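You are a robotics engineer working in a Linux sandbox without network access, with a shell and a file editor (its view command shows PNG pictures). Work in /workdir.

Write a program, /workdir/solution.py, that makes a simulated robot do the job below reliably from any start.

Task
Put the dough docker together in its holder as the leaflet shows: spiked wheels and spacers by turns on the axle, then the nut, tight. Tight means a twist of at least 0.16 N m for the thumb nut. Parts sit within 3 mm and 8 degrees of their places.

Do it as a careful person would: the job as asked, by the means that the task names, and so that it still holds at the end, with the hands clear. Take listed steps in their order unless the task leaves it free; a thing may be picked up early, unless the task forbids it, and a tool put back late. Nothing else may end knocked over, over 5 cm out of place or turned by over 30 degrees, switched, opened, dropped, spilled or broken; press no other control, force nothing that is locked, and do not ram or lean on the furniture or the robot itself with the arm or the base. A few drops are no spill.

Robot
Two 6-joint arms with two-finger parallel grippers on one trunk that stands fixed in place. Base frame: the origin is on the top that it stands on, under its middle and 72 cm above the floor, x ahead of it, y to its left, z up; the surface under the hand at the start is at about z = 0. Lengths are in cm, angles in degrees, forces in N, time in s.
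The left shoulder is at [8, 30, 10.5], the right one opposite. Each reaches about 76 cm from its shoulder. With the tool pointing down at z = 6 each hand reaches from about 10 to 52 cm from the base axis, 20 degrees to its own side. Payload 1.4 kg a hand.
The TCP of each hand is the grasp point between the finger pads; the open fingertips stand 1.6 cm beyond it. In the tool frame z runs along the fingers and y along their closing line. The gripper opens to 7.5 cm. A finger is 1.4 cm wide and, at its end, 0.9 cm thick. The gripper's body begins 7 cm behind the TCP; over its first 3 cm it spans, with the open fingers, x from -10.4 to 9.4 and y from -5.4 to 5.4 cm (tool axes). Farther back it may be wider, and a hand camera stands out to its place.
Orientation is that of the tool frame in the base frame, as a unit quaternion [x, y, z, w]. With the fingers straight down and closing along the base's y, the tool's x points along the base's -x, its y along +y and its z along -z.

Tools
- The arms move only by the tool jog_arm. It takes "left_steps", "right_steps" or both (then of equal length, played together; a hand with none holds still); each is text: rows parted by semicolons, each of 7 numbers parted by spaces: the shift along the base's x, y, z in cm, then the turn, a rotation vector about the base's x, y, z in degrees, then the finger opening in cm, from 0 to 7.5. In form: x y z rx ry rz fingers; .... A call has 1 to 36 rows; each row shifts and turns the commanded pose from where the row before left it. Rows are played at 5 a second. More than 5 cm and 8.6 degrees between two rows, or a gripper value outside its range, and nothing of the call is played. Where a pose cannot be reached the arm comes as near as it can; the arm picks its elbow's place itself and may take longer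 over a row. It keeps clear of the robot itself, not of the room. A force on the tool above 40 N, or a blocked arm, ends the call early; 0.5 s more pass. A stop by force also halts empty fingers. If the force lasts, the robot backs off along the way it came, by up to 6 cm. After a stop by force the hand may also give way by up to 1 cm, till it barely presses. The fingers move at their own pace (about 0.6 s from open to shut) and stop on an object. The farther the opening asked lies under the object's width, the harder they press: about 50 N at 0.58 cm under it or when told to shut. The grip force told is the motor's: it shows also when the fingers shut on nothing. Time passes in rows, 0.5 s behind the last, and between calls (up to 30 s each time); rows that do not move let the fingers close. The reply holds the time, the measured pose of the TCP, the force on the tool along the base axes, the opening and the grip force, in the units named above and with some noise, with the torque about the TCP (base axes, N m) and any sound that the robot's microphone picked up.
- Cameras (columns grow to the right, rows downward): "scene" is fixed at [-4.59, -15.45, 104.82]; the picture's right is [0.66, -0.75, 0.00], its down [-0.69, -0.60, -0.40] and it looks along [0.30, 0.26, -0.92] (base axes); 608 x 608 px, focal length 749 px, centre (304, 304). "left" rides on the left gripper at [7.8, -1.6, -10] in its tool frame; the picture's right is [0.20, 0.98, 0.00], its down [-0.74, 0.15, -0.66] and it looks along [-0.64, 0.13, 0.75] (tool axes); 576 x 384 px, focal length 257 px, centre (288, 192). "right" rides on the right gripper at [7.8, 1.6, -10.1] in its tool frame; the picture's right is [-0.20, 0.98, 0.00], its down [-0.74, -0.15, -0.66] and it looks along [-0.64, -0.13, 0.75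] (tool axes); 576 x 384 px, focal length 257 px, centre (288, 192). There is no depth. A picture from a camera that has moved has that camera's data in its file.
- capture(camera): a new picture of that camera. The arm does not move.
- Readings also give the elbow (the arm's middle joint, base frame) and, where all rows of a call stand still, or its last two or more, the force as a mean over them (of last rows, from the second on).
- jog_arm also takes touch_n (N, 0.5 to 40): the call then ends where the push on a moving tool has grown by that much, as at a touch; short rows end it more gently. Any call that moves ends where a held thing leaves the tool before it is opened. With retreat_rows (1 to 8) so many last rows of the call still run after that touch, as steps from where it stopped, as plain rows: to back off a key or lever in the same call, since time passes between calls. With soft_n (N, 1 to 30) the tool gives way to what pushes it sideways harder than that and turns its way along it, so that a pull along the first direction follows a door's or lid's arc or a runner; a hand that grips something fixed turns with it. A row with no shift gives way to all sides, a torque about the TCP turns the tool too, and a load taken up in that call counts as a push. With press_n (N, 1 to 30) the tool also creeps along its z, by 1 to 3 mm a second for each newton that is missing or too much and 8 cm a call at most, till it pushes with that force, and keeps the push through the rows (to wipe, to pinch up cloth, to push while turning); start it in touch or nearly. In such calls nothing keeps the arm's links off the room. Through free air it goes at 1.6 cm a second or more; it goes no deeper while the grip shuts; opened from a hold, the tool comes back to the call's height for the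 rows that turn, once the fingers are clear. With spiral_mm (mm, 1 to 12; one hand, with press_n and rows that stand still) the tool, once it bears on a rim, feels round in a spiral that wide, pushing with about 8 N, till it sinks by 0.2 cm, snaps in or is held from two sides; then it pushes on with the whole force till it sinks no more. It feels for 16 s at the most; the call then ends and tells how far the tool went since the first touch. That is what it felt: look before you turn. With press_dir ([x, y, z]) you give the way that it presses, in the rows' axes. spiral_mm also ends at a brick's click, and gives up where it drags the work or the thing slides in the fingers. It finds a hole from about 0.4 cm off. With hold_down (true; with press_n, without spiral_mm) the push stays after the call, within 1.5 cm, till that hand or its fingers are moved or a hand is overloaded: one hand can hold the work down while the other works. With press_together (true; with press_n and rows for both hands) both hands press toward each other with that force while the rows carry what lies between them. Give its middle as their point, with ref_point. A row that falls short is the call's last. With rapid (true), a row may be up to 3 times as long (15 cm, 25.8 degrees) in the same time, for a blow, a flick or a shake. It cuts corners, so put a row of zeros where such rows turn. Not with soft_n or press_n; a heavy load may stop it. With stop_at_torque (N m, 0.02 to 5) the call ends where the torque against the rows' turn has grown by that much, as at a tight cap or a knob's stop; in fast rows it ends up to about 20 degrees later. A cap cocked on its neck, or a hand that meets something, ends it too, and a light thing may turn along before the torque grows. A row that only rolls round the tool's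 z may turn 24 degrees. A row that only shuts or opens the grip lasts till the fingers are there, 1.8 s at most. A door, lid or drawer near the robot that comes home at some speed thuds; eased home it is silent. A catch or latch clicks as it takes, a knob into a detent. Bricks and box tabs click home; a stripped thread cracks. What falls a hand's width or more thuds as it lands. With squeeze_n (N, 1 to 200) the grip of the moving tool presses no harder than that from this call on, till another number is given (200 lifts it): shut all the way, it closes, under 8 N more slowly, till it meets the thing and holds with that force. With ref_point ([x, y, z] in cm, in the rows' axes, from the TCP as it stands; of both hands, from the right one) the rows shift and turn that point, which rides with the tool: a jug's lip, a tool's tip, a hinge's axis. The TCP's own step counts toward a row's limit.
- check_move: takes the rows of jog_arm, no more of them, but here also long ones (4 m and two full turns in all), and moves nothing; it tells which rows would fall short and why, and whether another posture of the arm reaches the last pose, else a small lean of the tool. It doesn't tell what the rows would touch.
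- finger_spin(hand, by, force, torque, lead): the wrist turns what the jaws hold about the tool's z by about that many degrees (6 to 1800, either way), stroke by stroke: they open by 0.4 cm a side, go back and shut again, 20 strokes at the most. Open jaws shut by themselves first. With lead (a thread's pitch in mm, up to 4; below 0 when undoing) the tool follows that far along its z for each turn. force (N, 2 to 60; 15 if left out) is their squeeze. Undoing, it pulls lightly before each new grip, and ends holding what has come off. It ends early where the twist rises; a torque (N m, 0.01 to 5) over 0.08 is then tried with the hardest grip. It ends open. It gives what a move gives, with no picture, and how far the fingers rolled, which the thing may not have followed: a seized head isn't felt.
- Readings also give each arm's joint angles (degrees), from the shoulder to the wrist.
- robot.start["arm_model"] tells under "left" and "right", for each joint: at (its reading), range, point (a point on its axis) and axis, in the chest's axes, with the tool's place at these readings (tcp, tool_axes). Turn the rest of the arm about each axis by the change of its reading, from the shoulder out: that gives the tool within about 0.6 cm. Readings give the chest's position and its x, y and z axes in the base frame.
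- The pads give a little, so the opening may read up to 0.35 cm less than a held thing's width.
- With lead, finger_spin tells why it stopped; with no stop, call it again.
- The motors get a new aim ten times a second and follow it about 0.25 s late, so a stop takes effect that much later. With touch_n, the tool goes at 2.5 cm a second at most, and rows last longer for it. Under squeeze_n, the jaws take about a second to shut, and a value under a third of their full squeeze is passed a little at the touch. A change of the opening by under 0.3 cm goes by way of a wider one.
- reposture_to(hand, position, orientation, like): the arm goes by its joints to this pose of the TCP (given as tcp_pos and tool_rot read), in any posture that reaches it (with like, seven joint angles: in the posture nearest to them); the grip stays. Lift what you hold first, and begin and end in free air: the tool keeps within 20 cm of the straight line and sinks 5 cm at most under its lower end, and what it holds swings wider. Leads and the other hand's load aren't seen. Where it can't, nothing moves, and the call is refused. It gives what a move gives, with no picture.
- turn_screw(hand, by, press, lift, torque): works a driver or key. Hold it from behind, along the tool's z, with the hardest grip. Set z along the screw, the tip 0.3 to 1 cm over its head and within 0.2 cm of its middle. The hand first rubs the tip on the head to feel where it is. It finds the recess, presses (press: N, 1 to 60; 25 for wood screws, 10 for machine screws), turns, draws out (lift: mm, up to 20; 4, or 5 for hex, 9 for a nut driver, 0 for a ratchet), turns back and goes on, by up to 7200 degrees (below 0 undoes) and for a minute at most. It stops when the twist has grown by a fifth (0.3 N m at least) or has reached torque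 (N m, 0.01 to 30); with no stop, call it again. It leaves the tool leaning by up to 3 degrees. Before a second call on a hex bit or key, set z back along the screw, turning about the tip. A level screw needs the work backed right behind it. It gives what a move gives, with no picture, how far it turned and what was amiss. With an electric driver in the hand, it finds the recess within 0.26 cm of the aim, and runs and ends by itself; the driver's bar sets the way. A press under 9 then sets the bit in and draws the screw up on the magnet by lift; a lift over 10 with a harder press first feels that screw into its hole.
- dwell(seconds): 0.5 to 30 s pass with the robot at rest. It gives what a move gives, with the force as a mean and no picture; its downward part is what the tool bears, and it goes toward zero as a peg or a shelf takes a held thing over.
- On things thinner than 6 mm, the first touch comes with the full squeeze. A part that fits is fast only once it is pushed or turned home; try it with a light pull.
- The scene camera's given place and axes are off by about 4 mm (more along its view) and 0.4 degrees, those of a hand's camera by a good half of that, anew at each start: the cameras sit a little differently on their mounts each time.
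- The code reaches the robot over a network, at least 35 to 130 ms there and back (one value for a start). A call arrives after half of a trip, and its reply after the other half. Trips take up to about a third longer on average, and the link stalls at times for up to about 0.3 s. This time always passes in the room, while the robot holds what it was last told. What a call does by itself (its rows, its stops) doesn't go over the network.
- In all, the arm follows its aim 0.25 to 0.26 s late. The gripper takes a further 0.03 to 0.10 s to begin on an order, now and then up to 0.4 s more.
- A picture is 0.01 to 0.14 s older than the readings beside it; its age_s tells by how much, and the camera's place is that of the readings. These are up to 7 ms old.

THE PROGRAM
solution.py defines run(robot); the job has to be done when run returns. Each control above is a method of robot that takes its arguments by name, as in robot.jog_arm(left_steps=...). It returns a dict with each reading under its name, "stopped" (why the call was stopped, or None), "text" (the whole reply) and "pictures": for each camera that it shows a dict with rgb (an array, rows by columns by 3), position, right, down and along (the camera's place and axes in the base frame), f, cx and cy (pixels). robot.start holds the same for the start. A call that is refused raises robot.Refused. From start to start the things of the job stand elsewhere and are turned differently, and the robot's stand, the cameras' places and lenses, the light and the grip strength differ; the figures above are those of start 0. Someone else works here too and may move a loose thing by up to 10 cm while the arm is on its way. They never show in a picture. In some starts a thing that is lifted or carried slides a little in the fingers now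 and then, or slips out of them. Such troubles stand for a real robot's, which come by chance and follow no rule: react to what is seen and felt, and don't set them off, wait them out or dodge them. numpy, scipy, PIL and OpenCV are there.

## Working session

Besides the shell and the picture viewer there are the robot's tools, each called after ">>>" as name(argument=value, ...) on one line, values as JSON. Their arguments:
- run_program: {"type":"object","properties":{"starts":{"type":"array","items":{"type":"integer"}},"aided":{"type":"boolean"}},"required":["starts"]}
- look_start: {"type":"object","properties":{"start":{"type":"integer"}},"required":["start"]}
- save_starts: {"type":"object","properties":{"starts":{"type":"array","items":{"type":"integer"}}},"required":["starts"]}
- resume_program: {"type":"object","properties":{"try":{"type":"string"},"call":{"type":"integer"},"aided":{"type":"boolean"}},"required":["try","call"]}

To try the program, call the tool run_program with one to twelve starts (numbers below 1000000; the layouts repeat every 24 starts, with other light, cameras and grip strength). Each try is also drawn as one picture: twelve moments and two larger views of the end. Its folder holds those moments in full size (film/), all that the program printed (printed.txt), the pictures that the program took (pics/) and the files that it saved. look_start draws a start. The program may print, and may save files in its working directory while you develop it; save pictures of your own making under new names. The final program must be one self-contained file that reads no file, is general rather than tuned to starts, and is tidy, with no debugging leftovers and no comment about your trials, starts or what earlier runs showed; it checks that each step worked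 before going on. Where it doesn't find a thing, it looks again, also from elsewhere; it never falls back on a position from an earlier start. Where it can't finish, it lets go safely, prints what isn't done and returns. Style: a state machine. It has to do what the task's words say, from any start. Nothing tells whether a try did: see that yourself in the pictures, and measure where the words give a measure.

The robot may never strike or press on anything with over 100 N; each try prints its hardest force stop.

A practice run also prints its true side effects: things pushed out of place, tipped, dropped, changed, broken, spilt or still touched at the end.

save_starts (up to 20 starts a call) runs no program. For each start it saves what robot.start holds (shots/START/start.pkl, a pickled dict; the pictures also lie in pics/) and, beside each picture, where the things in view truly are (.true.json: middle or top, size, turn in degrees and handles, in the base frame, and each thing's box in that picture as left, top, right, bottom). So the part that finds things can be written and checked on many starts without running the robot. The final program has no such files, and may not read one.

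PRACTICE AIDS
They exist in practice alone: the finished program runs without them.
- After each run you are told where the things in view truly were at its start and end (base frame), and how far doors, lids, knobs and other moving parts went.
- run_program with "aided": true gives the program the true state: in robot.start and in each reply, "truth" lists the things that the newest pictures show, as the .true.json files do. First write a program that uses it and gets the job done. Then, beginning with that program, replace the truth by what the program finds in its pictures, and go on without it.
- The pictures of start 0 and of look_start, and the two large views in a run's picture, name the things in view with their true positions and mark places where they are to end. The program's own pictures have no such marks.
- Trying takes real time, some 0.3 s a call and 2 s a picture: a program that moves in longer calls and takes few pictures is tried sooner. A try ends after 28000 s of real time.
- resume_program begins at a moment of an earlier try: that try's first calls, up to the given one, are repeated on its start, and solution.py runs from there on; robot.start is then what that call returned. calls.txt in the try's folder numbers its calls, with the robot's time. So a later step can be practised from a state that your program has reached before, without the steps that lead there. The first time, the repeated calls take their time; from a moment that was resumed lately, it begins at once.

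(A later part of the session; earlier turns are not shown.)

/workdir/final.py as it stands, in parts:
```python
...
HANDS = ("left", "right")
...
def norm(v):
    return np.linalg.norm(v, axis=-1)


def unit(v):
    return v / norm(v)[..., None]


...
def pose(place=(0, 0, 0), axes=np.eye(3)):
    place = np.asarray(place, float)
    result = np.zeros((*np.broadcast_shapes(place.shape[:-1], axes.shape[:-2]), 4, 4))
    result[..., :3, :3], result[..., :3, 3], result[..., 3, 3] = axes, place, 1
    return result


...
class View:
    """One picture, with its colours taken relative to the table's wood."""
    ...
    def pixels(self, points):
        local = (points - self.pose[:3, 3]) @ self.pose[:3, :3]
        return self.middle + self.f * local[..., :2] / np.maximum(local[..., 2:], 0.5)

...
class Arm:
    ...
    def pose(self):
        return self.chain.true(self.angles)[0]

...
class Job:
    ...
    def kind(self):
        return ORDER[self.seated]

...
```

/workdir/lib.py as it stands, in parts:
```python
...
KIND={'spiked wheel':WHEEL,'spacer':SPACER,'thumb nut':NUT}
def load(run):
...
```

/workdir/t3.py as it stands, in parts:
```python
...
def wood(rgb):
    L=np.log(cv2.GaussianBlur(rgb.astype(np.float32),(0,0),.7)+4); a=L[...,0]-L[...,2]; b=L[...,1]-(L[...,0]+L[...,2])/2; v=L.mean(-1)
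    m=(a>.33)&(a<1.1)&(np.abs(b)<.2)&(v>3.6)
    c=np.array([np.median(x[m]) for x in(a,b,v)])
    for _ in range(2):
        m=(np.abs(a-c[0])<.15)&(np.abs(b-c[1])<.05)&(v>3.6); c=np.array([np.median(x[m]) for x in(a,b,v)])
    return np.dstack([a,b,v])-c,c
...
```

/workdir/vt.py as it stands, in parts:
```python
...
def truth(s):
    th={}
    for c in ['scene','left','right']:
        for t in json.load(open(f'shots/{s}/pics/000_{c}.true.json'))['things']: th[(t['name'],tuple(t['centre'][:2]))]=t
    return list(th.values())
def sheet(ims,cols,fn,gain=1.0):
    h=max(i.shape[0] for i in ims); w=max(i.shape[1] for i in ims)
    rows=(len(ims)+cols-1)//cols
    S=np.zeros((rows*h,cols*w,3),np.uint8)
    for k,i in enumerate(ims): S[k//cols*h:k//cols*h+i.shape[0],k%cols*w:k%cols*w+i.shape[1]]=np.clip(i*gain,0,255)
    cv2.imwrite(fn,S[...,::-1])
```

```bash
cd /workdir; cat src/h_job.py
```

```text
# ---------------------------------------------------------------- the job

# Where the left hand looks at the table from (x, y, azimuth, lean); the right hand mirrors them.
LOOKOUTS = [(30, 28, -30, 22), (38, 18, -75, 25), (34, 10, -120, 25), (20, 15, -55, 25), (13, 6, -20, 25),
            (14, 6, -85, 25)]
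OUTER_LOOKOUTS = [(12, 48, 105, 22), (24, 40, 60, 22), (28, 34, 10, 22), (30, 14, -10, 22)]
AZIMUTHS = np.arange(-180, 180, 5.0)
LEANS = (-30, -15, 0, 10, 20, 25, 30, 35, 40)
THREADING_LEANS = (20, 25, 30)  # the arms reach the axle's top only with leaning fingers
SQUEEZE = 22
HOVER = 2.5                     # gap between a part and the axle's tip while they are lined up
PROBES = [(0, 0), (0, 0), (0.15, 0), (-0.15, 0), (0, 0.15), (0, -0.15), (0.28, 0), (-0.28, 0)]
NUT_START, NUT_SEAT = 14.7, 13.85       # the nut's underside on the first turn of the thread, and on the stack
NUT_LEAN = 25
TWIST = 0.28                    # N m on the nut, beyond the joints' friction; 0.16 counts as tight
MOST_STEPS, MOST_TOURS = 220, 3


class State(Enum):
    SURVEY = auto()
    SEARCH = auto()
    LOOK_ROUND = auto()
    CHOOSE = auto()
    GRASP = auto()
    THREAD = auto()
    LOWER = auto()
    VERIFY = auto()
    LEVEL = auto()
    SET_DOWN = auto()
    SCREW = auto()
    TIGHTEN = auto()
    RECOVER = auto()
    FINISH = auto()
    DONE = auto()


@dataclass
class Plan:
    """How to take a part; one taken with a lean that is of no use at the axle is first set down elsewhere."""
    mark: Mark
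    arm: Arm
    azimuth: float
    lean: float
    direct: bool

    def takes(self, mark):
        return norm(self.mark.place - mark.place) < 1

    def like(self, other, within):
        return self.takes(other.mark) and self.arm is other.arm \
            and max(abs(wrapped(self.azimuth - other.azimuth)), abs(self.lean - other.lean)) < within


def grasp_pose(place, azimuth, lean):
    """The tool's pose with the fingertips just clear of the table, on either side of a place."""
    cos, sin = heading(lean)[:2]
    height = 1.7 * cos + 0.6 * abs(sin) + 0.15
    behind = ((height - 0.7) * sin - lean / 200) / cos
    return pose(place * [1, 1, 0] + height * UP - behind * heading(azimuth), hand_axes(azimuth, lean))


def wrapped(angle, period=360):
    return (angle + period / 2) % period - period / 2


class Job:
    def __init__(self, robot):
        self.robot, self.arms = robot, [Arm(robot, hand) for hand in HANDS]
        self.world = World({arm.hand: arm.chain for arm in self.arms})
        self.room = Room(self.world)
        self.view = self.tip = self.plan = self.entry = self.stroke = None
        self.tried, self.refused, self.idle_torques = [], [], []
        self.held = None        # the mouth of the bore of the part in the fingers, in the tool frame
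        self.seated, self.tours, self.nut_height = 0, 0, NUT_START
        self.surveyed = self.unverified = self.levelled = self.tight = False
        self.setbacks = 0  #dev
        self.troubles = (Setback, robot.Refused, ValueError, IndexError, cv2.error)

    def run(self):
        state, steps = State.SURVEY, 0
        while state is not State.DONE:
            steps += 1
            state = state if steps < MOST_STEPS else State.FINISH
            note("==", state.name, self.seated)  #dev
            try:
                state = getattr(self, state.name.lower())()
            except self.troubles as trouble:
                print(f"{state.name.lower()}: {trouble}")
                if not isinstance(trouble, Setback): traceback.print_exc(file=sys.stdout)  #dev
                self.setbacks += 1  #dev
                state = State.RECOVER

    @property
    def kind(self):
        return ORDER[self.seated]

    # ------------------------------------------------------------ looking

    def look(self, arm=None):
        camera = arm.hand if arm else "scene"
        picture = self.robot.capture(camera=camera)["pictures"][camera]
        if self.view:
            self.view.drop_images()
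        view = self.view = View(camera, picture, arm.reading, arm.way) if arm else View(camera, picture)
        self.world.place_camera(view)
        if arm:
            view.hidden = view.cover([carry(view.tool, solid) for solid in hand_solids(arm.width)])
        return view

    def scan(self, arm=None):
        """Take a picture and learn from it what lies on the table."""
        view = self.look(arm)
        fingers = view.hidden
        solids = self.room.solids() + [solid for other in self.arms if other is not arm for solid in other.solids()]
        if arm and self.held is not None:
            solids.append(carry(view.tool, self.held) + drum(self.kind.radius + 0.3, -self.kind.height - 0.3, 0.3))
        view.hidden = fingers | view.cover(solids, 1)
        self.world.absorb(view)
        self.room.add(view)
        view.hidden = fingers
        return view

    def tour(self, arm, lookouts):
        """Look at the table with a hand's camera; each further tour for the same thing looks a little differently."""
        self.make_way(arm)
        for x, y, azimuth, lean in lookouts:
            azimuth += (0, 20, -20)[self.tours % 3]
            route = arm.route(pose((x, y * arm.side, 0), hand_axes(azimuth * arm.side, lean)))
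            if arm.allowed(route):
                arm.move(*route)
                self.scan(arm)

    def sight_tip(self, view, reach=0.5):
        """The axle's tip on this picture's ray to it, if it shows clearly."""
        sight = view.measure(THREAD, self.tip.place, reach * norm(view.slope(self.tip.place)[0]))
        note("   tip fit %.2f" % sight.fit, sight.pixel - view.pixels(self.tip.place))  #dev
        if sight.fit < 0.72:
            return None
        sight.mark, self.tip.sightings = self.tip, self.tip.sightings + 1
        self.world.include(view, [sight])
        return view.nearest(sight.pixel, self.tip.place)

    def well_gripped(self):
        return self.kind.widths[0] < self.plan.arm.width < self.kind.widths[1]

    def sight_bore(self, view, expected):
        """The pixel of the bore of the part in the fingers."""
        sight = view.measure(BORE, expected, 11)
        note("   bore fit %.2f" % sight.fit, sight.pixel - view.pixels(expected), self.plan.arm.width)  #dev
        if sight.fit < 0.78 or not self.well_gripped():
            raise Setback(f"the {self.kind.name} is not well between the fingers")
        return sight.pixel

    def sight_held(self, view):
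        """Where the held part's bore is now; a clear shift is taken for a slide up or down in the fingers."""
        bore = carry(view.tool, self.held)
        pixel = self.sight_bore(view, bore)
        if norm(pixel - view.pixels(bore)) > 2.5:
            bore = view.plumb(pixel, bore)
        bore = view.nearest(pixel, bore)
        self.held = carry(np.linalg.inv(view.tool), bore)
        return bore

    def seat_share(self, view):
        """How much of the seat of the part that is due shows that part's colour."""
        seat = self.tip.place * [1, 1, 0] + (AXLE_TOP if self.kind is NUT else SEATS[self.seated]) * UP
        face = view.cover([seat + ring(0.8 if self.seated else WHEEL.core - 0.3)])
        axle = view.cover([seat + drum(0.5, 0, AXLE_TOP - seat[2])])
        return view.coloured_like(self.kind)[face > axle].mean()

    # ------------------------------------------------------------ planning

    def over_tip(self, azimuth, lean, gap):
        """The tool's pose that has the held part, or one as it would be held, so far over the axle's tip."""
        if self.held is None:
            return shifted(grasp_pose(self.tip.place, azimuth, lean), (self.tip.place[2] + gap) * UP)
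        axes = hand_axes(azimuth, lean)
        return pose(self.tip.place + (gap + self.kind.rim) * UP - axes @ self.held, axes)

    def entries(self, arm, lean):
        """Azimuths from which an arm can thread a part, first those with bare table behind the tip."""
        over = self.over_tip(AZIMUTHS, lean, HOVER)
        fine = arm.reaches(shifted(over, 1.8 * UP)) & arm.reaches(shifted(over, -8 * UP))
        eyes = carry(over, arm.eye)[:, None, None]
        rays = self.tip.place + np.array([0.3, -0.6, -1.5])[:, None, None] * UP - eyes
        behind = (eyes + rays * (np.array([8.0, 4.0, 0.7])[:, None] - eyes[..., 2:]) / rays[..., 2:])
        bare = self.room.level_gaps(behind, behind[:, :, 2:]).min((1, 2)).clip(max=2.2)
        cost = np.abs(wrapped(AZIMUTHS - bearing(self.tip.place - arm.chain.foot))) / 40 - bare
        return [azimuth for _, azimuth in sorted(zip(cost[fine], AZIMUTHS[fine]))]

    def plans(self, mark, direct, least_spare):
        """The ways of taking a part that leave the hand enough room, the best first."""
        rated = []
        azimuths = AZIMUTHS[::3] + mark.yaw % 15 if mark.kind.period else AZIMUTHS[::2]
        for lean in LEANS:
            grasps = grasp_pose(mark.place, azimuths, lean)
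            spare, merit = self.room.clearance(grasps, mark.kind.opening, mark)
            for arm, other in (self.arms, self.arms[::-1]):
                span, apart = mark.place - arm.chain.foot, norm((carry(grasps, -18 * UP) - other.chain.foot)[:, :2])
                strain = np.abs(wrapped(azimuths - bearing(span))) / 200 + abs(norm(span) - 28) / 50 \
                    + abs(lean - 20) / 40 + (18 - apart).clip(min=0) / 3
                seen = self.room.in_sight(carry(shifted(grasps, 2.2 * UP), arm.eye), mark.place)
                fine = arm.reaches(grasps) & arm.reaches(shifted(grasps, 4 * UP)) & (spare > least_spare)
                for k in np.flatnonzero(fine):
                    plan = Plan(mark, arm, azimuths[k], lean, direct[arm, lean] and seen[k])
                    plan.dev = "merit %.2f spare %.2f seen %d" % (merit[k], spare[k], seen[k])  #dev
                    repeats = sum(plan.like(earlier, 20) for earlier in self.tried)
                    rated.append((merit[k] - strain[k] + plan.direct + seen[k] - 1.5 * repeats, plan))
        return [plan for _, plan in sorted(rated, key=lambda t: -t[0])]

    def make_way(self, arm):
        for other in self.arms:
            if other is not arm:
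                other.park()

    # ------------------------------------------------------------ the states

    def survey(self):
        """Find the parts, the holder and the axle's tip, and with them the errors of arms and cameras."""
        self.make_way(None)
        self.room.holder, self.tip = None, None
        self.scan()
        for arm in self.arms:
            self.tour(arm, LOOKOUTS)
            if not self.room.find_holder():
                continue
            self.room.find_obstacles()
            self.tip = self.tip or self.world.add(Mark(THREAD, self.room.holder[:3, 3] + AXLE_TOP * UP))
            tried = []
            for azimuth in self.entries(arm, 28):
                route = arm.route(shifted(self.over_tip(azimuth, 28, 0), -1.5 * heading(azimuth)))
                if len(tried) < 3 and all(abs(azimuth - other) >= 25 for other in tried) and arm.allowed(route):
                    arm.move(*route)
                    self.sight_tip(self.scan(arm), 0.6 if self.tip.sightings else 1.3)
                    tried.append(azimuth)
        if not self.tip or self.tip.sightings < 2:
            self.tours += 1
            return State.SURVEY if self.tours < MOST_TOURS else State.FINISH
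        self.room.holder[:2, 3], self.tours, self.surveyed = self.tip.place[:2], 0, True
        note("tip", self.tip.place, [(m.kind.name, m.sightings, m.place[:2]) for m in self.world.loose()])  #dev
        return State.CHOOSE

    def search(self):
        """Look for the part that is due from all sides."""
        if self.tours >= MOST_TOURS:
            print(f"no {self.kind.name} can be seen and reached")
            return State.FINISH
        for arm in self.arms:
            self.tour(arm, OUTER_LOOKOUTS + LOOKOUTS)
        self.tours, self.refused = self.tours + 1, []
        return State.LOOK_ROUND

    def look_round(self):
        """See where things lie now, with the arms out of the picture."""
        self.make_way(None)
        self.scan()
        note("   marks", [(m.kind.name, m.sightings, m.place[:2]) for m in self.world.loose()])  #dev
        return State.CHOOSE

    def choose(self):
        """Pick a part, an arm and a direction.  Parts near the axle go first, as the stack will be in their way."""
        def rank(mark):
            return norm((mark.place - self.tip.place)[:2]) + 10 * (mark.sightings < 2) \
                + 6 * sum(plan.takes(mark) for plan in self.tried)

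        self.room.find_obstacles()
        direct = {(arm, lean): lean in THREADING_LEANS and len(self.entries(arm, lean)) > 8
                  for arm in self.arms for lean in LEANS}
        for least_spare in (-0.1, -0.7):
            for mark in sorted(self.world.loose(self.kind), key=rank):
                for plan in self.plans(mark, direct, least_spare):
                    if not any(plan.like(other, 4) for other in self.refused):
                        self.make_way(plan.arm)
                        grasp, plan.arm.opening = grasp_pose(mark.place, plan.azimuth, plan.lean), mark.kind.opening
                        note("plan", plan.mark.place, plan.arm.hand, plan.azimuth, plan.lean, plan.direct, plan.dev)  #dev
                        if plan.arm.allowed(plan.arm.route(grasp) + plan.arm.descent(grasp), 0.4):
                            self.plan = plan
                            return State.GRASP
                        note("     ", plan.arm.verdict[:150])  #dev
                        self.refused.append(plan)
        return State.SEARCH

    def locate(self, place):
        """The planned part's place by the hand's camera; the place last known if it is hidden or lies askew."""
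        mark, view = self.plan.mark, self.scan(self.plan.arm)
        sight = next((sight for sight in view.sights if sight.mark is mark), None) or view.measure(mark.kind, place, 8)
        note("   located %.2f" % sight.fit, sight.mark is not None, sight.pixel - view.pixels(place))  #dev
        if sight.fit > FAIR_FIT:
            return view.at_height(sight.pixel, mark.kind.height / 2)
        shows = sample(view.coloured_like(mark.kind), view.pixels(place + ring(0.7 * mark.kind.core))).mean() > 0.6
        mark.there = mark.there and (shows or not self.room.in_sight(view.pose[None, :3, 3], place)[0])
        if not mark.there:
            raise Setback(f"the {mark.kind.name} is not where it was")
        self.plan.direct = False
        return place

    def grasp(self):
        """Come down over the part, correcting by sight, and take it."""
        plan, arm, kind = self.plan, self.plan.arm, self.kind

        def around(place, above):
            return shifted(grasp_pose(place, plan.azimuth, plan.lean), above * UP)

        self.tried.append(plan)
        place = plan.mark.place
        arm.move(*arm.route(around(place, 0)), arm.solve(around(place, 7)))
        place = self.locate(place)
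        arm.move(*arm.descent(around(place, 2.2)))
        place = self.locate(place)
        arm.settle(around(place, 2.2), 0.12)
        grasp = around(place, -0.15)
        arm.move(arm.solve(grasp), learn=False)
        note("   down", (grasp - arm.pose)[:3, 3], turn_between(arm.pose, grasp), arm.force)  #dev
        if 0.15 < (arm.pose - grasp)[2, 3] < 0.6:
            arm.shift(((grasp - arm.pose)[2, 3] - 0.1) * UP, learn=False)
            note("   down", (grasp - arm.pose)[:3, 3], turn_between(arm.pose, grasp), arm.force)  #dev
        if (arm.pose - grasp)[2, 3] > 0.45:
            raise Setback(f"the fingers do not get down beside the {kind.name}")
        arm.grip(0, squeeze_n=SQUEEZE)
        plan.mark.there = False
        if not self.well_gripped():
            raise Setback(f"the fingers close to {arm.width} cm on the {kind.name}")
        bore = (place + (arm.pose - grasp)[:3, 3]) * [1, 1, 0] + kind.rim * UP
        if plan.direct:
            view = self.look(arm)
            bore = view.at_height(self.sight_bore(view, bore), kind.rim)
        self.held, self.tours = carry(np.linalg.inv(arm.pose), bore), 0
        note("   held", self.held, "yaw", wrapped(plan.mark.yaw - plan.azimuth, 30), (grasp - arm.pose)[:3, 3])  #dev
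        return State.THREAD if plan.direct else State.SET_DOWN

    def line_up(self, aside):
        """Bring the held part over the tip by sight.  Returns where its bore's mouth is when it lies on the tip."""
        arm, axes = self.plan.arm, hand_axes(self.entry, self.plan.lean)
        for _ in range(3):
            view = self.scan(arm)
            tip, bore = self.sight_tip(view), self.sight_held(view)
            goal = (self.tip.place if tip is None else tip) + aside + self.kind.rim * UP
            note("   miss", goal - bore)  #dev
            arm.settle(pose(goal + HOVER * UP - axes @ self.held, axes), 0.07, self.held)
            if norm((goal - bore)[:2]) < 0.2:
                break
        return goal

    def thread(self):
        """Carry the part to the axle and put it over the tip."""
        arm, lean = self.plan.arm, self.plan.lean
        for self.entry in self.entries(arm, lean)[:12]:
            over = self.over_tip(self.entry, lean, HOVER)
            route = arm.route(over) + arm.descent(over)
            if arm.allowed(route + [arm.solve(shifted(over, -8 * UP))]):
                break
            note("   entry refused", self.entry, arm.verdict[:150])  #dev
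        else:
            return State.SET_DOWN
        note("   entry", self.entry)  #dev
        self.unverified, self.levelled, self.nut_height = True, False, NUT_START
        arm.move(*route)
        for ahead, left in PROBES:
            goal = self.line_up(ahead * heading(self.entry) + left * heading(self.entry + 90))
            arm.shift(goal - 0.8 * UP - carry(arm.pose, self.held), pace=0.5, learn=False)
            sunk = (goal - (self.sight_held(self.look(arm)) if self.kind is NUT else carry(arm.pose, self.held)))[2]
            note("   sunk %.2f" % sunk, goal - carry(arm.pose, self.held), arm.force, arm.aim - arm.angles)  #dev
            if sunk > (0.22 if self.kind is NUT else 0.5):     # the nut soon meets the thread, and is then fast on it
                return State.LOWER
            arm.move(arm.solve(shifted(arm.pose, 2 * UP)), *arm.descent(self.over_tip(self.entry, lean, HOVER)))
        return State.SET_DOWN

    def lower(self):
        """Take the part down the axle as far as the hand can go, and let go."""
        arm = self.plan.arm
        underside = carry(arm.pose, self.held)[2] - self.kind.rim
        goal = max(SEATS[self.seated] + 0.25, AXLE_TOP - 5)
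        if self.kind is not NUT:
            arm.shift((goal - underside) * UP, pace=0.6, learn=False)
        note("   low", carry(arm.pose, self.held)[2] - self.kind.rim - goal, arm.force)  #dev
        arm.grip(self.kind.opening)
        self.held = None
        return State.VERIFY

    def verify(self):
        """Look at the stack, and count the part that was due if it is there."""
        arm, handle = self.plan.arm, bearing(self.room.holder[:3, 0])
        azimuths = AZIMUTHS[np.abs(wrapped(AZIMUTHS - handle)) < 125]
        shares, tried = [], []
        for azimuth in sorted(azimuths, key=lambda a: abs(wrapped(a - bearing(self.tip.place - arm.chain.foot)))):
            if all(abs(azimuth - other) >= 30 for other in tried):
                tried.append(azimuth)
                arm.move(*arm.route(pose(self.tip.place - 5 * heading(azimuth), hand_axes(azimuth, 22))))
                view = self.scan(arm)
                shares.append(self.seat_share(view))
                note("   share %.2f" % shares[-1])  #dev
                if abs(np.mean(shares) - 0.5) > 0.25 or len(shares) == 3:
                    break
        if np.mean(shares) > 0.5:
            self.room.stack_top = SEATS[self.seated + 1]
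            if self.kind is NUT:
                return State.SCREW
            self.seated, self.unverified = self.seated + 1, False
            return State.CHOOSE
        if not self.levelled and self.sight_tip(view) is None:
            return State.LEVEL
        self.unverified = False
        return State.LOOK_ROUND

    def level(self):
        """A part may be stuck askew on the tip: nudge it level with the fingertips, so that it slides down."""
        arm, self.levelled = self.plan.arm, True
        arm.opening = 0.9 * self.kind.radius
        for azimuth in bearing(self.tip.place - arm.chain.foot) + np.array([-30, 30]):
            over = self.over_tip(azimuth, NUT_LEAN, 3)
            arm.move(*arm.route(over), arm.solve(over))
            arm.shift(-2.6 * UP, pace=0.5, learn=False)
        return State.VERIFY

    def set_down(self):
        """Lay the part on a free spot, to be taken anew."""
        arm, spots = self.plan.arm, GRID[::8, ::8].reshape(-1, 3)
        free = self.room.level_gaps(spots, spots)
        merit = free.clip(max=8) - abs(norm(spots - arm.chain.foot) - 28) / 5 - norm(spots - arm.pose[:3, 3]) / 20
        for spot in spots[np.argsort(-merit)[:15]]:
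            turns = np.arange(-60, 61, 15)
            places = grasp_pose(spot, bearing(spot - arm.chain.foot) + turns, self.plan.lean)
            place = places[np.argmax(self.room.clearance(places, self.kind.opening)[1] - abs(turns) / 200)]
            place = shifted(place, 0.1 * UP)
            route = arm.route(place) + arm.descent(place)
            if arm.allowed(route):
                arm.move(*route, learn=False)
                arm.grip(self.kind.opening)
                self.held, self.unverified = None, False
                arm.shift(7 * UP)
                self.scan(arm)
                return State.CHOOSE
        raise Setback(f"there is no spot to lay the {self.kind.name} on")

    def around_nut(self, azimuth, underside):
        return shifted(grasp_pose(self.tip.place, azimuth, NUT_LEAN), np.multiply.outer(underside + 0.2, UP))

    def swing(self, azimuth, underside, step=7.0, **options):
        """Take the hand round the axle to an azimuth.  Returns why it was stopped, if it was."""
        arm = self.plan.arm
        turn = wrapped(azimuth - bearing(-arm.pose[:3, 0]))
        path = arm.solve(self.around_nut(azimuth - turn * (1 - eased(abs(turn) / step)[:, 0]), underside))
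        return arm.follow(np.vstack([arm.angles, path]), **options)

    def sight_nut(self, underside):
        """How high the underside of the nut on the axle is."""
        view, middle = self.look(self.plan.arm), self.tip.place * [1, 1, 0] + (underside + NUT.height / 2) * UP
        sight = view.measure(NUT, middle, 10)
        seen = view.plumb(sight.pixel, middle)[2] - NUT.height / 2
        note("   nut %.2f seen %.2f fit %.2f" % (underside, seen, sight.fit), [(t['centre'], t['yaw'], t['tilt']) for t in self.robot.truth if t['name'] == 'thumb nut'])  #dev
        return seen if sight.fit > 0.5 else underside

    def grip_nut(self, squeeze):
        self.plan.arm.grip(0, squeeze_n=squeeze)
        if not self.well_gripped():
            raise Setback("the fingers do not find the nut on the axle")

    def screw(self):
        """Run the nut down in strokes round the axle, with so light a grip that it slips once the nut is seated."""
        arm = self.plan.arm
        turns = bearing(self.tip.place - arm.chain.foot) + np.arange(-65, 66, 5.0)
        fine = np.all([arm.reaches(self.around_nut(turns, z)) for z in (NUT_START + 0.5, NUT_SEAT - 0.5)], 0)
        turns = turns[ndimage.binary_propagation(np.arange(len(turns)) == len(turns) // 2, mask=fine)]
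        first, last = self.stroke = turns[-1], turns[0]
        start, arm.opening = self.around_nut(turns.mean(), self.nut_height), NUT.opening
        note("   strokes", first, last)  #dev
        arm.move(*arm.route(start), *arm.descent(shifted(start, 2 * UP)))
        arm.move(arm.solve(start))
        for _ in range(45):
            arm.opening = NUT.opening
            self.swing(first, self.nut_height)
            self.nut_height = (self.nut_height + self.sight_nut(self.nut_height)) / 2
            self.grip_nut(12)
            stop = self.swing(last, self.nut_height - 0.17, learn=False, stop_at_torque=0.15)
            note("      torque %.2f" % arm.torque, stop and stop[:18], arm.width, arm.force)  #dev
            if not stop and arm.torque < 0.2:
                self.idle_torques.append(arm.torque)
            elif self.nut_height < NUT_SEAT + 0.45:
                return State.TIGHTEN
            self.nut_height -= 0.04
        raise Setback("the nut does not run down")

    def tighten(self):
        """Twist the seated nut on in small steps until it bears the twist at rest."""
        arm, last = self.plan.arm, self.stroke[1]
        friction = np.median(self.idle_torques) if self.idle_torques else 0.15
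        for squeeze in (24, 24, 24, 28, 32, 36):
            arm.opening = NUT.opening
            self.swing(last + 45, NUT_SEAT)
            underside = self.sight_nut(NUT_SEAT)
            self.grip_nut(squeeze)
            for azimuth in last + np.arange(40, -1, -5):
                self.swing(azimuth, NUT_SEAT - 0.05, learn=False)
                note("      twist %.2f - %.2f" % (arm.torque, friction), arm.width, arm.force)  #dev
                if arm.torque - friction > TWIST:
                    arm.grip(NUT.opening)
                    self.tight = abs(underside - NUT_SEAT) < 0.45
                    return State.FINISH
        raise Setback("the nut does not get tight")

    def recover(self):
        """Keep only a part that is well held and clear of the axle; else let go and see how things stand."""
        if not self.surveyed:
            return State.SURVEY
        if self.plan:
            arm = self.plan.arm
            if self.held is not None and not arm.lost and self.well_gripped():
                offset = carry(arm.pose, self.held) - self.kind.rim * UP - self.tip.place
                if norm(offset[:2]) > 0.6 or offset[2] > (0.3 if self.kind is NUT else -0.4):
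                    return State.SET_DOWN
            arm.grip(self.kind.opening)
            self.held = None
            if self.unverified:
                return State.VERIFY
            arm.move(*arm.route(arm.pose))
            self.scan(arm)
        return State.LOOK_ROUND

    def finish(self):
        """Let go, take the hands away and tell what is left to do."""
        if self.held is not None:
            with suppress(*self.troubles):
                self.set_down()
        for arm in self.arms:
            with suppress(*self.troubles):
                arm.grip(max(arm.opening, self.kind.opening))
                arm.park()
        if self.tight:
            print("done: all parts are on the axle and the nut is tight")
        else:
            left = ", ".join(kind.name for kind in ORDER[self.seated:])
            print(f"not done: {left} still to be fitted, and the nut to be tightened")
        return State.DONE


def run(robot):
    Job(robot).run()
```

>>> save_starts(starts=[48,49,50,51,52,53,54,55,56,57,58,59,60,61,62,63,64,65,66,67])

```text
shots/48: start.pkl, pics/000_scene.true.json, pics/000_right.true.json, pics/000_left.true.json
shots/49: start.pkl, pics/000_scene.true.json, pics/000_right.true.json, pics/000_left.true.json
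shots/50: start.pkl, pics/000_scene.true.json, pics/000_right.true.json, pics/000_left.true.json
shots/51: start.pkl, pics/000_scene.true.json, pics/000_right.true.json, pics/000_left.true.json
shots/52: start.pkl, pics/000_scene.true.json, pics/000_right.true.json, pics/000_left.true.json
shots/53: start.pkl, pics/000_scene.true.json, pics/000_right.true.json, pics/000_left.true.json
shots/54: start.pkl, pics/000_scene.true.json, pics/000_right.true.json, pics/000_left.true.json
shots/55: start.pkl, pics/000_scene.true.json, pics/000_right.true.json, pics/000_left.true.json
shots/56: start.pkl, pics/000_scene.true.json, pics/000_right.true.json, pics/000_left.true.json
shots/57: start.pkl, pics/000_scene.true.json, pics/000_right.true.json, pics/000_left.true.json
shots/58: start.pkl, pics/000_scene.true.json, pics/000_right.true.json, pics/000_left.true.json
shots/59: start.pkl, pics/000_scene.true.json, pics/000_right.true.json, pics/000_left.true.json
shots/60: start.pkl, pics/000_scene.true.json, pics/000_right.true.json, pics/000_left.true.json
shots/61: start.pkl, pics/000_scene.true.json, pics/000_right.true.json, pics/000_left.true.json
shots/62: start.pkl, pics/000_scene.true.json, pics/000_right.true.json, pics/000_left.true.json
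shots/63: start.pkl, pics/000_scene.true.json, pics/000_right.true.json, pics/000_left.true.json
shots/64: start.pkl, pics/000_scene.true.json, pics/000_right.true.json, pics/000_left.true.json
shots/65: start.pkl, pics/000_scene.true.json, pics/000_right.true.json, pics/000_left.true.json
shots/66: start.pkl, pics/000_scene.true.json, pics/000_right.true.json, pics/000_left.true.json
shots/67: start.pkl, pics/000_scene.true.json, pics/000_right.true.json, pics/000_left.true.json
```

>>> save_starts(starts=[68,69,70,71,72,73,74,75,76,77,78,79,80,81,82,83,84,85,86,87])

```text
shots/68: start.pkl, pics/000_scene.true.json, pics/000_right.true.json, pics/000_left.true.json
shots/69: start.pkl, pics/000_scene.true.json, pics/000_right.true.json, pics/000_left.true.json
shots/70: start.pkl, pics/000_scene.true.json, pics/000_right.true.json, pics/000_left.true.json
shots/71: start.pkl, pics/000_scene.true.json, pics/000_right.true.json, pics/000_left.true.json
shots/72: start.pkl, pics/000_scene.true.json, pics/000_right.true.json, pics/000_left.true.json
shots/73: start.pkl, pics/000_scene.true.json, pics/000_right.true.json, pics/000_left.true.json
shots/74: start.pkl, pics/000_scene.true.json, pics/000_right.true.json, pics/000_left.true.json
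shots/75: start.pkl, pics/000_scene.true.json, pics/000_right.true.json, pics/000_left.true.json
shots/76: start.pkl, pics/000_scene.true.json, pics/000_right.true.json, pics/000_left.true.json
shots/77: start.pkl, pics/000_scene.true.json, pics/000_right.true.json, pics/000_left.true.json
shots/78: start.pkl, pics/000_scene.true.json, pics/000_right.true.json, pics/000_left.true.json
shots/79: start.pkl, pics/000_scene.true.json, pics/000_right.true.json, pics/000_left.true.json
shots/80: start.pkl, pics/000_scene.true.json, pics/000_right.true.json, pics/000_left.true.json
shots/81: start.pkl, pics/000_scene.true.json, pics/000_right.true.json, pics/000_left.true.json
shots/82: start.pkl, pics/000_scene.true.json, pics/000_right.true.json, pics/000_left.true.json
shots/83: start.pkl, pics/000_scene.true.json, pics/000_right.true.json, pics/000_left.true.json
shots/84: start.pkl, pics/000_scene.true.json, pics/000_right.true.json, pics/000_left.true.json
shots/85: start.pkl, pics/000_scene.true.json, pics/000_right.true.json, pics/000_left.true.json
shots/86: start.pkl, pics/000_scene.true.json, pics/000_right.true.json, pics/000_left.true.json
shots/87: start.pkl, pics/000_scene.true.json, pics/000_right.true.json, pics/000_left.true.json
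```

```bash
cd /workdir; cat build.py devhead.py devtail.py lib.py vt.py ed.py ev.sh o.sh; ls shots; ls runs | tail -30
```

```text
import glob,sys,re
src=''.join(open(f).read() for f in sorted(glob.glob('/workdir/src/[a-z]_*.py')))
clean=''.join(l for l in src.splitlines(True) if not l.rstrip().endswith('#dev'))
open('/workdir/final.py','w').write(clean)
if len(sys.argv)>1 and sys.argv[1]=='final': open('/workdir/solution.py','w').write(clean)
else:
    head=open('/workdir/devhead.py').read(); tail=open('/workdir/devtail.py').read()
    open('/workdir/solution.py','w').write(src+head+tail)

import sys, pickle, time, traceback, resource
np.set_printoptions(precision=2, suppress=True, linewidth=220)
def note(*a): print(*a)
LIMIT = 6000
class Spy:
    def __init__(s, robot):
        s.robot, s.start, s.Refused, s.log, s.n, s.t0, s.count = robot, robot.start, robot.Refused, [('start', robot.start)], 0, time.time(), {}
        s.truth = {}; s.last = robot.start
    def __getattr__(s, name):
        def call(**kw):
            if time.time() - s.t0 > LIMIT: raise TimeoutError
            t = time.time(); r = getattr(s.robot, name)(**kw); s.n += 1
            c = s.count.setdefault(name, [0, 0.]); c[0] += 1; c[1] += time.time() - t
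            if 'time' in r: s.last = r
            if name == 'capture':
                kw = dict(kw, tag=s.n, read={k: v for k, v in s.last.items() if k not in ('pictures', 'text', 'truth')})
                s.truth = r.get('truth', [])
            if name != 'check_move': s.log.append((name, kw, r))
            return r
        return call

NAMES = {'wheel': 'spiked wheel', 'spacer': 'spacer', 'nut': 'thumb nut'}
_look = Job.look
def look(self, arm=None):
    v = _look(self, arm); spy = self.robot; v.n = spy.n; spy.log[-1][1].update(way=v.way, reading=v.q, pose=v.pose, tool=v.tool, held=self.held, tip=None if self.tip is None else self.tip.place, seated=self.seated, holder=self.room.holder)
    for p in spy.log[-1][2]['pictures'].values(): p['png'] = cv2.imencode('.png', p.pop('rgb'))[1]
    if spy.truth and self.seated < 10 and self.tip is not None:
        ts = [t for t in spy.truth if t['name'] == NAMES[self.kind.name] and t['centre'][2] > 1.2 and t['centre'][2] > SEATS[self.seated] - .3]
        odd = [t for t in spy.truth if t['name'] in NAMES.values() and (3 < t["tilt"] < 177 or 1 < t['centre'][2] < 2.5) and t not in ts]
        print('   [%d' % spy.n, v.camera, [(t['centre'], t['tilt']) for t in ts], '' if self.held is None else carry(v.tool, self.held) - self.tip.place, ['ODD', [(t['name'], t['centre'], t['tilt']) for t in odd]] if odd else '', ']')
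    else: print('   [%d' % spy.n, v.camera, ']')
    return v
Job.look = look
def run(robot):
    out = sys.stdout; sys.stdout = open('out.txt', 'w', buffering=1); spy = Spy(robot); job = Job(spy)
    try: job.run()
    except Exception: traceback.print_exc(file=sys.stdout)
    finally:
        s = 'MB %d ' % (resource.getrusage(resource.RUSAGE_SELF).ru_maxrss // 1024) + 'seated %d tight %s setbacks %d real %.0f cpu %.0f sim %s %s' % (job.seated, job.tight, job.setbacks, time.time() - spy.t0, time.process_time(), spy.last['time'], {k: (a, round(b)) for k, (a, b) in spy.count.items()})
        print(s); print(s, file=out); pickle.dump(spy.log, open('log.pkl', 'wb'))
import numpy as np, pickle, sys, glob, time
note=print
for f in sorted(glob.glob('/workdir/src/[a-f]_*.py')): exec(open(f).read())
np.set_printoptions(precision=2,suppress=True,linewidth=200)
KIND={'spiked wheel':WHEEL,'spacer':SPACER,'thumb nut':NUT}
def load(run):
    L=pickle.load(open(f'/workdir/runs/{run}/log.pkl','rb')); st=L[0][1]
    chest=pose(st['chest position'],np.array(st['chest axes']).T); C={h:Chain(st['arm_model'][h],chest) for h in HANDS}
    V=[];T={}
    for e in L:
        if e[0]=='capture':
            c=e[1]['camera']; p=e[2]['pictures'][c]
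            v=View(c,p,None if c=='scene' else np.array(e[1]['read'][c+'_joint angles'])[C[c].joints],np.zeros(6)); v.tag=e[1]['tag']; v.rgb=p['rgb']; v.read=e[1]['read']; v.truth=e[2].get('truth',[]); V.append(v)
            for t in v.truth:
                if t['name'] in KIND: T[tuple(t['centre'])]=t
    return st,C,V,list(T.values())
def load2(run):
    L=pickle.load(open(glob.glob(f'/workdir/runs/{run}*/log.pkl')[0],'rb')); V={}
    for e in L:
        if e[0]=='capture':
            k=e[1]; c=k['camera']; p=e[2]['pictures'][c]
            if 'png' in p: p['rgb']=cv2.imdecode(p['png'],1)
            v=View(c,p,k['reading'],k['way']); v.pose=k['pose']; v.tool=k['tool']; v.rgb=p['rgb']; v.k=k; v.truth=e[2].get('truth',[])
            if c!='scene': v.width=k['read'][c+'_grip_width']; v.hidden=v.cover([carry(v.tool,s) for s in hand_solids(v.width)])
            V[k['tag']]=v
    return V
def crop(v,c,w,h,z,pts=()):
    c=np.round(c).astype(int); im=cv2.resize(np.pad(v.rgb,((300,300),(300,300),(0,0)))[c[1]+300-h:c[1]+300+h,c[0]+300-w:c[0]+300+w],None,fx=z,fy=z,interpolation=cv2.INTER_CUBIC)
    for p in pts:
        p=((p-c+[w+.5,h+.5])*z).astype(int)
        if 0<=p[0]<im.shape[1] and 0<=p[1]<im.shape[0]: im[p[1],p[0]]=(0,255,0)
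    return im
import numpy as np, pickle, json, cv2
from scipy.spatial.transform import Rotation as Rot
from scipy.optimize import least_squares
np.set_printoptions(precision=2,suppress=True,linewidth=200)
def camR(p): return np.array([p['right'],p['down'],p['along']]).T
def proj(p,X,R=None,t=None):
    R=camR(p) if R is None else R; t=p['position'] if t is None else t
    c=(np.asarray(X,float)-t)@R
    return c[...,:2]/c[...,2:]*p['f']+[p['cx'],p['cy']]
def caps(run):
    L=pickle.load(open(f'runs/{run}/log.pkl','rb'))
    return [(e[1],e[2]['pictures'][e[1]['camera']]) for e in L if e[0]=='capture']
def truth(s):
    th={}
    for c in ['scene','left','right']:
        for t in json.load(open(f'shots/{s}/pics/000_{c}.true.json'))['things']: th[(t['name'],tuple(t['centre'][:2]))]=t
    return list(th.values())
def sheet(ims,cols,fn,gain=1.0):
    h=max(i.shape[0] for i in ims); w=max(i.shape[1] for i in ims)
    rows=(len(ims)+cols-1)//cols
    S=np.zeros((rows*h,cols*w,3),np.uint8)
    for k,i in enumerate(ims): S[k//cols*h:k//cols*h+i.shape[0],k%cols*w:k%cols*w+i.shape[1]]=np.clip(i*gain,0,255)
    cv2.imwrite(fn,S[...,::-1])
import re
class Ed:
    def __init__(s,p): s.p='/workdir/src/'+p; s.s=open(s.p).read()
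    def rep(s,a,b,n=1):
        assert s.s.count(a)==n,(a,s.s.count(a)); s.s=s.s.replace(a,b); return s
    def method(s,name,new):
        m=re.search(r'    def %s\(.*?(?=\n    def |\n    @property|\n    # ---|\n\n(def|class|@) ?|\Z)'%name,s.s,re.S)
        s.s=s.s[:m.start()]+new.strip('\n')+'\n'+s.s[m.end():]; return s
    def save(s): open(s.p,'w').write(s.s)
for d in runs/$1_start*; do echo "--- $d"; grep -E "^(grasp|thread|lower|verify|set_down|screw|tighten|recover|choose|search|level|look_round|survey|finish):|STOP|Trace|== (SEARCH|LEVEL|SET_DOWN)" $d/out.txt | grep -v "torque grew" | sed 's/  */ /g' | cut -c1-${2:-200} | uniq | head -${3:-30}; done
# usage: o.sh run [width] [tail]
sed 's/  */ /g; s/\[ /[/g' /workdir/runs/$1/out.txt | cut -c1-${2:-170} | tail -${3:-1000}
0
1
10
11
12
13
14
15
16
17
18
19
2
20
21
22
23
24
25
27
3
4
48
49
5
50
51
52
53
54
55
56
57
58
59
6
60
61
62
63
64
65
66
67
68
69
7
70
71
72
73
74
75
76
77
78
79
8
80
81
82
83
84
85
86
87
9
029_start15
029_start16
029_start2
029_start20
029_start6
030_start28
030_start31
030_start32
030_start33
030_start34
030_start35
030_start37
030_start38
031_start24
031_start25
031_start26
031_start27
031_start29
031_start43
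031_start45
031_start46
032_start25
033_start25
035_start27
036_start45
036_start52
036_start55
036_start57
036_start58
036_start61
```

```bash
cd /workdir; cat > t16.py <<'E'
from lib import *
import vt, os
ims=[]
for s in sorted(map(int,os.listdir('shots'))):
    st=pickle.load(open(f'shots/{s}/start.pkl','rb')); p=st['pictures']['scene']
    v=View('scene',p); T=vt.truth(s)
    ps=v.parts()
    parts=[t for t in T if t['name'] in KIND]
    el=[-unit(np.array(t['centre'])-v.pose[:3,3])[2] for t in parts]
    ok=0;bad=0;sure=0
    for g in ps:
        d=min([norm(v.pixels(np.array(t['centre']))-g.pixel) for t in parts if KIND[t['name']] is g.kind],default=99)
        if d<10: ok+=1; sure+=g.fit>g.kind.sure_fit
        elif g.fit>g.kind.sure_fit: bad+=1
    print(s,np.array(p['position']).round(0),'f %.0f'%p['f'],p['rgb'].shape[:2],'steep %.2f-%.2f'%(min(el),max(el)),'scale %.1f'%(p['f']/norm(v.pose[:3,3]-[25,0,0])),'n',len(parts),'ok',ok,'sure',sure,'bad',bad, 'wood %.2f'%v.wood.mean(), [st['pictures'][h]['f'] for h in HANDS])
    if s>=48: ims.append(cv2.resize(p['rgb'],(240,240),interpolation=cv2.INTER_AREA))
vt.sheet(ims,8,'v/scenes.png')
E
python t16.py
```

```text
0 [ -5. -15. 105.] f 749 (608, 608) steep 0.88-0.98 scale 6.8 n 10 ok 10 sure 10 bad 0 wood 0.44 [257.3, 257.3]
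1 [ -8. -39.  95.] f 671 (608, 608) steep 0.74-0.93 scale 6.2 n 10 ok 10 sure 10 bad 0 wood 0.40 [257.3, 257.3]
2 [-11. -48.  90.] f 629 (608, 608) steep 0.68-0.89 scale 5.8 n 10 ok 10 sure 10 bad 0 wood 0.33 [257.3, 257.3]
3 [-39. -83.  95.] f 835 (608, 608) steep 0.57-0.73 scale 5.9 n 10 ok 10 sure 10 bad 0 wood 0.29 [257.3, 257.3]
4 [  5. -16. 105.] f 611 (608, 608) steep 0.86-0.99 scale 5.6 n 10 ok 10 sure 10 bad 0 wood 0.41 [257.3, 257.3]
5 [  0.   5. 104.] f 690 (608, 608) steep 0.92-1.00 scale 6.5 n 10 ok 10 sure 10 bad 0 wood 0.52 [257.3, 257.3]
6 [  0.  -2. 104.] f 683 (608, 608) steep 0.92-1.00 scale 6.4 n 10 ok 10 sure 10 bad 0 wood 0.53 [257.3, 257.3]
7 [-15. -64.  74.] f 677 (608, 608) steep 0.56-0.71 scale 6.4 n 8 ok 6 sure 6 bad 0 wood 0.27 [257.3, 257.3]
8 [  8.  -4. 108.] f 656 (608, 608) steep 0.93-1.00 scale 6.0 n 10 ok 10 sure 10 bad 0 wood 0.49 [257.3, 257.3]
9 [ 13. -26. 100.] f 636 (608, 608) steep 0.85-0.97 scale 6.1 n 10 ok 10 sure 10 bad 0 wood 0.38 [257.3, 257.3]
10 [ -2. -19. 104.] f 790 (608, 608) steep 0.83-0.98 scale 7.2 n 10 ok 10 sure 9 bad 0 wood 0.46 [257.3, 257.3]
11 [-12.  -9. 102.] f 752 (608, 608) steep 0.84-0.97 scale 6.9 n 10 ok 10 sure 10 bad 0 wood 0.42 [257.3, 257.3]
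12 [  4.  -7. 106.] f 592 (608, 608) steep 0.90-0.98 scale 5.5 n 10 ok 10 sure 10 bad 0 wood 0.42 [257.3, 257.3]
13 [ 10. -24. 104.] f 629 (608, 608) steep 0.83-0.97 scale 5.9 n 10 ok 10 sure 10 bad 0 wood 0.36 [257.3, 257.3]
14 [  5.  -3. 110.] f 660 (608, 608) steep 0.92-0.99 scale 5.9 n 10 ok 10 sure 10 bad 0 wood 0.50 [257.3, 257.3]
15 [  1. -23. 105.] f 650 (608, 608) steep 0.83-0.98 scale 5.9 n 10 ok 9 sure 9 bad 0 wood 0.40 [257.3, 257.3]
16 [ -4.  -6. 107.] f 779 (608, 608) steep 0.91-0.99 scale 7.0 n 10 ok 10 sure 10 bad 0 wood 0.52 [257.3, 257.3]
17 [-11.  -8. 111.] f 835 (608, 608) steep 0.85-0.97 scale 7.1 n 10 ok 10 sure 10 bad 0 wood 0.43 [257.3, 257.3]
18 [ -2. -10. 108.] f 616 (608, 608) steep 0.87-0.98 scale 5.5 n 10 ok 10 sure 10 bad 1 wood 0.39 [257.3, 257.3]
19 [  4. -24. 101.] f 617 (608, 608) steep 0.84-0.99 scale 5.8 n 10 ok 10 sure 10 bad 0 wood 0.41 [257.3, 257.3]
20 [-12. -21. 144.] f 835 (608, 608) steep 0.90-0.97 scale 5.6 n 9 ok 9 sure 9 bad 0 wood 0.41 [257.3, 257.3]
21 [-33. -63. 106.] f 835 (608, 608) steep 0.65-0.78 scale 6.1 n 10 ok 10 sure 10 bad 0 wood 0.31 [257.3, 257.3]
22 [ -1.   1. 103.] f 667 (608, 608) steep 0.91-0.99 scale 6.3 n 10 ok 10 sure 10 bad 0 wood 0.52 [257.3, 257.3]
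23 [-17. -35.  93.] f 741 (608, 608) steep 0.77-0.89 scale 6.9 n 10 ok 10 sure 10 bad 0 wood 0.39 [257.3, 257.3]
24 [ -1.  -2. 107.] f 783 (608, 608) steep 0.92-0.99 scale 7.1 n 10 ok 10 sure 10 bad 0 wood 0.52 [257.3, 257.3]
25 [-30. -44.  80.] f 755 (608, 608) steep 0.61-0.82 scale 7.1 n 10 ok 10 sure 9 bad 0 wood 0.39 [257.3, 257.3]
27 [  3. -53.  93.] f 662 (608, 608) steep 0.71-0.90 scale 6.1 n 10 ok 10 sure 10 bad 0 wood 0.35 [257.3, 257.3]
48 [ -6.   1. 106.] f 635 (608, 608) steep 0.91-0.98 scale 5.8 n 10 ok 10 sure 10 bad 1 wood 0.48 [257.3, 257.3]
49 [ -4. -43.  94.] f 653 (608, 608) steep 0.73-0.93 scale 6.1 n 10 ok 10 sure 10 bad 0 wood 0.39 [257.3, 257.3]
50 [-16.   2. 106.] f 668 (608, 608) steep 0.85-0.96 scale 5.9 n 10 ok 9 sure 9 bad 0 wood 0.47 [257.3, 257.3]
51 [-54. -76.  91.] f 835 (608, 608) steep 0.54-0.69 scale 5.9 n 10 ok 9 sure 8 bad 0 wood 0.31 [257.3, 257.3]
52 [  7. -22. 104.] f 611 (608, 608) steep 0.85-0.99 scale 5.7 n 10 ok 10 sure 10 bad 0 wood 0.40 [257.3, 257.3]
53 [  6.   2. 105.] f 680 (608, 608) steep 0.94-1.00 scale 6.4 n 10 ok 10 sure 10 bad 0 wood 0.52 [257.3, 257.3]
54 [  4. -26. 101.] f 660 (608, 608) steep 0.87-0.98 scale 6.2 n 10 ok 10 sure 10 bad 0 wood 0.43 [257.3, 257.3]
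55 [-41. -60.  48.] f 631 (608, 608) steep 0.37-0.55 scale 6.2 n 10 ok 9 sure 8 bad 0 wood 0.23 [257.3, 257.3]
56 [ -7. -19. 102.] f 766 (608, 608) steep 0.85-0.98 scale 7.0 n 10 ok 10 sure 10 bad 0 wood 0.46 [257.3, 257.3]
57 [  6. -22. 100.] f 607 (608, 608) steep 0.86-0.97 scale 5.8 n 10 ok 10 sure 10 bad 0 wood 0.36 [257.3, 257.3]
58 [-12. -55.  77.] f 698 (608, 608) steep 0.58-0.79 scale 6.9 n 10 ok 9 sure 9 bad 0 wood 0.29 [257.3, 257.3]
59 [-10. -12. 102.] f 740 (608, 608) steep 0.84-0.97 scale 6.8 n 10 ok 10 sure 10 bad 0 wood 0.43 [257.3, 257.3]
60 [  2. -12. 105.] f 587 (608, 608) steep 0.88-0.98 scale 5.4 n 10 ok 10 sure 10 bad 1 wood 0.39 [257.3, 257.3]
61 [ 10. -19. 105.] f 628 (608, 608) steep 0.85-0.98 scale 5.8 n 10 ok 10 sure 10 bad 0 wood 0.37 [257.3, 257.3]
62 [-22. -25. 136.] f 835 (608, 608) steep 0.86-0.96 scale 5.7 n 10 ok 10 sure 10 bad 0 wood 0.45 [257.3, 257.3]
63 [  9. -18. 108.] f 636 (608, 608) steep 0.87-0.99 scale 5.7 n 10 ok 9 sure 9 bad 0 wood 0.44 [257.3, 257.3]
64 [  3. -19. 106.] f 701 (608, 608) steep 0.91-0.99 scale 6.4 n 10 ok 10 sure 10 bad 0 wood 0.46 [257.3, 257.3]
65 [-16. -15. 108.] f 835 (608, 608) steep 0.82-0.96 scale 7.2 n 10 ok 10 sure 10 bad 0 wood 0.40 [257.3, 257.3]
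66 [  5. -16. 108.] f 644 (608, 608) steep 0.87-0.98 scale 5.8 n 10 ok 10 sure 10 bad 1 wood 0.41 [257.3, 257.3]
67 [ -5. -32. 134.] f 835 (608, 608) steep 0.87-0.98 scale 5.9 n 10 ok 10 sure 10 bad 0 wood 0.44 [257.3, 257.3]
68 [-20.  -2. 109.] f 647 (608, 608) steep 0.86-0.97 scale 5.5 n 10 ok 7 sure 7 bad 0 wood 0.49 [257.3, 257.3]
69 [-19. -57. 118.] f 835 (608, 608) steep 0.73-0.86 scale 6.0 n 10 ok 10 sure 10 bad 0 wood 0.36 [257.3, 257.3]
70 [  9.  -8. 104.] f 649 (608, 608) steep 0.92-0.99 scale 6.1 n 10 ok 10 sure 10 bad 0 wood 0.46 [257.3, 257.3]
71 [-12. -42.  92.] f 732 (608, 608) steep 0.76-0.89 scale 6.8 n 10 ok 10 sure 10 bad 0 wood 0.40 [257.3, 257.3]
72 [  2.  -4. 107.] f 758 (608, 608) steep 0.93-1.00 scale 6.9 n 10 ok 10 sure 10 bad 0 wood 0.51 [257.3, 257.3]
73 [-27. -49.  77.] f 719 (608, 608) steep 0.59-0.81 scale 6.8 n 10 ok 4 sure 4 bad 6 wood 0.34 [257.3, 257.3]
74 [-53. -72.  92.] f 816 (608, 608) steep 0.54-0.70 scale 5.8 n 10 ok 9 sure 9 bad 0 wood 0.29 [257.3, 257.3]
75 [-20. -77. 112.] f 835 (608, 608) steep 0.67-0.83 scale 5.8 n 10 ok 10 sure 10 bad 0 wood 0.31 [257.3, 257.3]
76 [  5. -18. 105.] f 616 (608, 608) steep 0.86-0.99 scale 5.7 n 10 ok 10 sure 10 bad 0 wood 0.41 [257.3, 257.3]
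77 [-10. -11. 100.] f 722 (608, 608) steep 0.87-0.98 scale 6.8 n 10 ok 10 sure 10 bad 0 wood 0.42 [257.3, 257.3]
78 [  7.  -4. 105.] f 692 (608, 608) steep 0.94-1.00 scale 6.5 n 10 ok 10 sure 10 bad 0 wood 0.52 [257.3, 257.3]
79 [-9. -0. 63.] f 246 (608, 608) steep 0.74-0.92 scale 3.4 n 10 ok 6 sure 6 bad 0 wood 0.36 [257.3, 257.3]
80 [  8.   2. 108.] f 635 (608, 608) steep 0.94-1.00 scale 5.8 n 10 ok 10 sure 10 bad 1 wood 0.49 [257.3, 257.3]
81 [-12. -46.  79.] f 624 (608, 608) steep 0.65-0.82 scale 6.3 n 10 ok 10 sure 10 bad 0 wood 0.31 [257.3, 257.3]
82 [ -7. -36.  95.] f 737 (608, 608) steep 0.73-0.92 scale 6.9 n 10 ok 10 sure 10 bad 0 wood 0.42 [257.3, 257.3]
83 [  9.   5. 108.] f 629 (608, 608) steep 0.94-1.00 scale 5.7 n 10 ok 9 sure 9 bad 1 wood 0.51 [257.3, 257.3]
84 [  3. -13. 105.] f 584 (608, 608) steep 0.88-0.98 scale 5.4 n 10 ok 10 sure 10 bad 0 wood 0.38 [257.3, 257.3]
85 [  7. -21. 104.] f 632 (608, 608) steep 0.84-0.98 scale 5.9 n 10 ok 10 sure 10 bad 0 wood 0.40 [257.3, 257.3]
86 [  6.  -3. 110.] f 673 (608, 608) steep 0.92-0.99 scale 6.0 n 10 ok 10 sure 10 bad 0 wood 0.52 [257.3, 257.3]
87 [  5. -17. 108.] f 656 (608, 608) steep 0.86-0.99 scale 5.9 n 10 ok 9 sure 9 bad 0 wood 0.42 [257.3, 257.3]
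```

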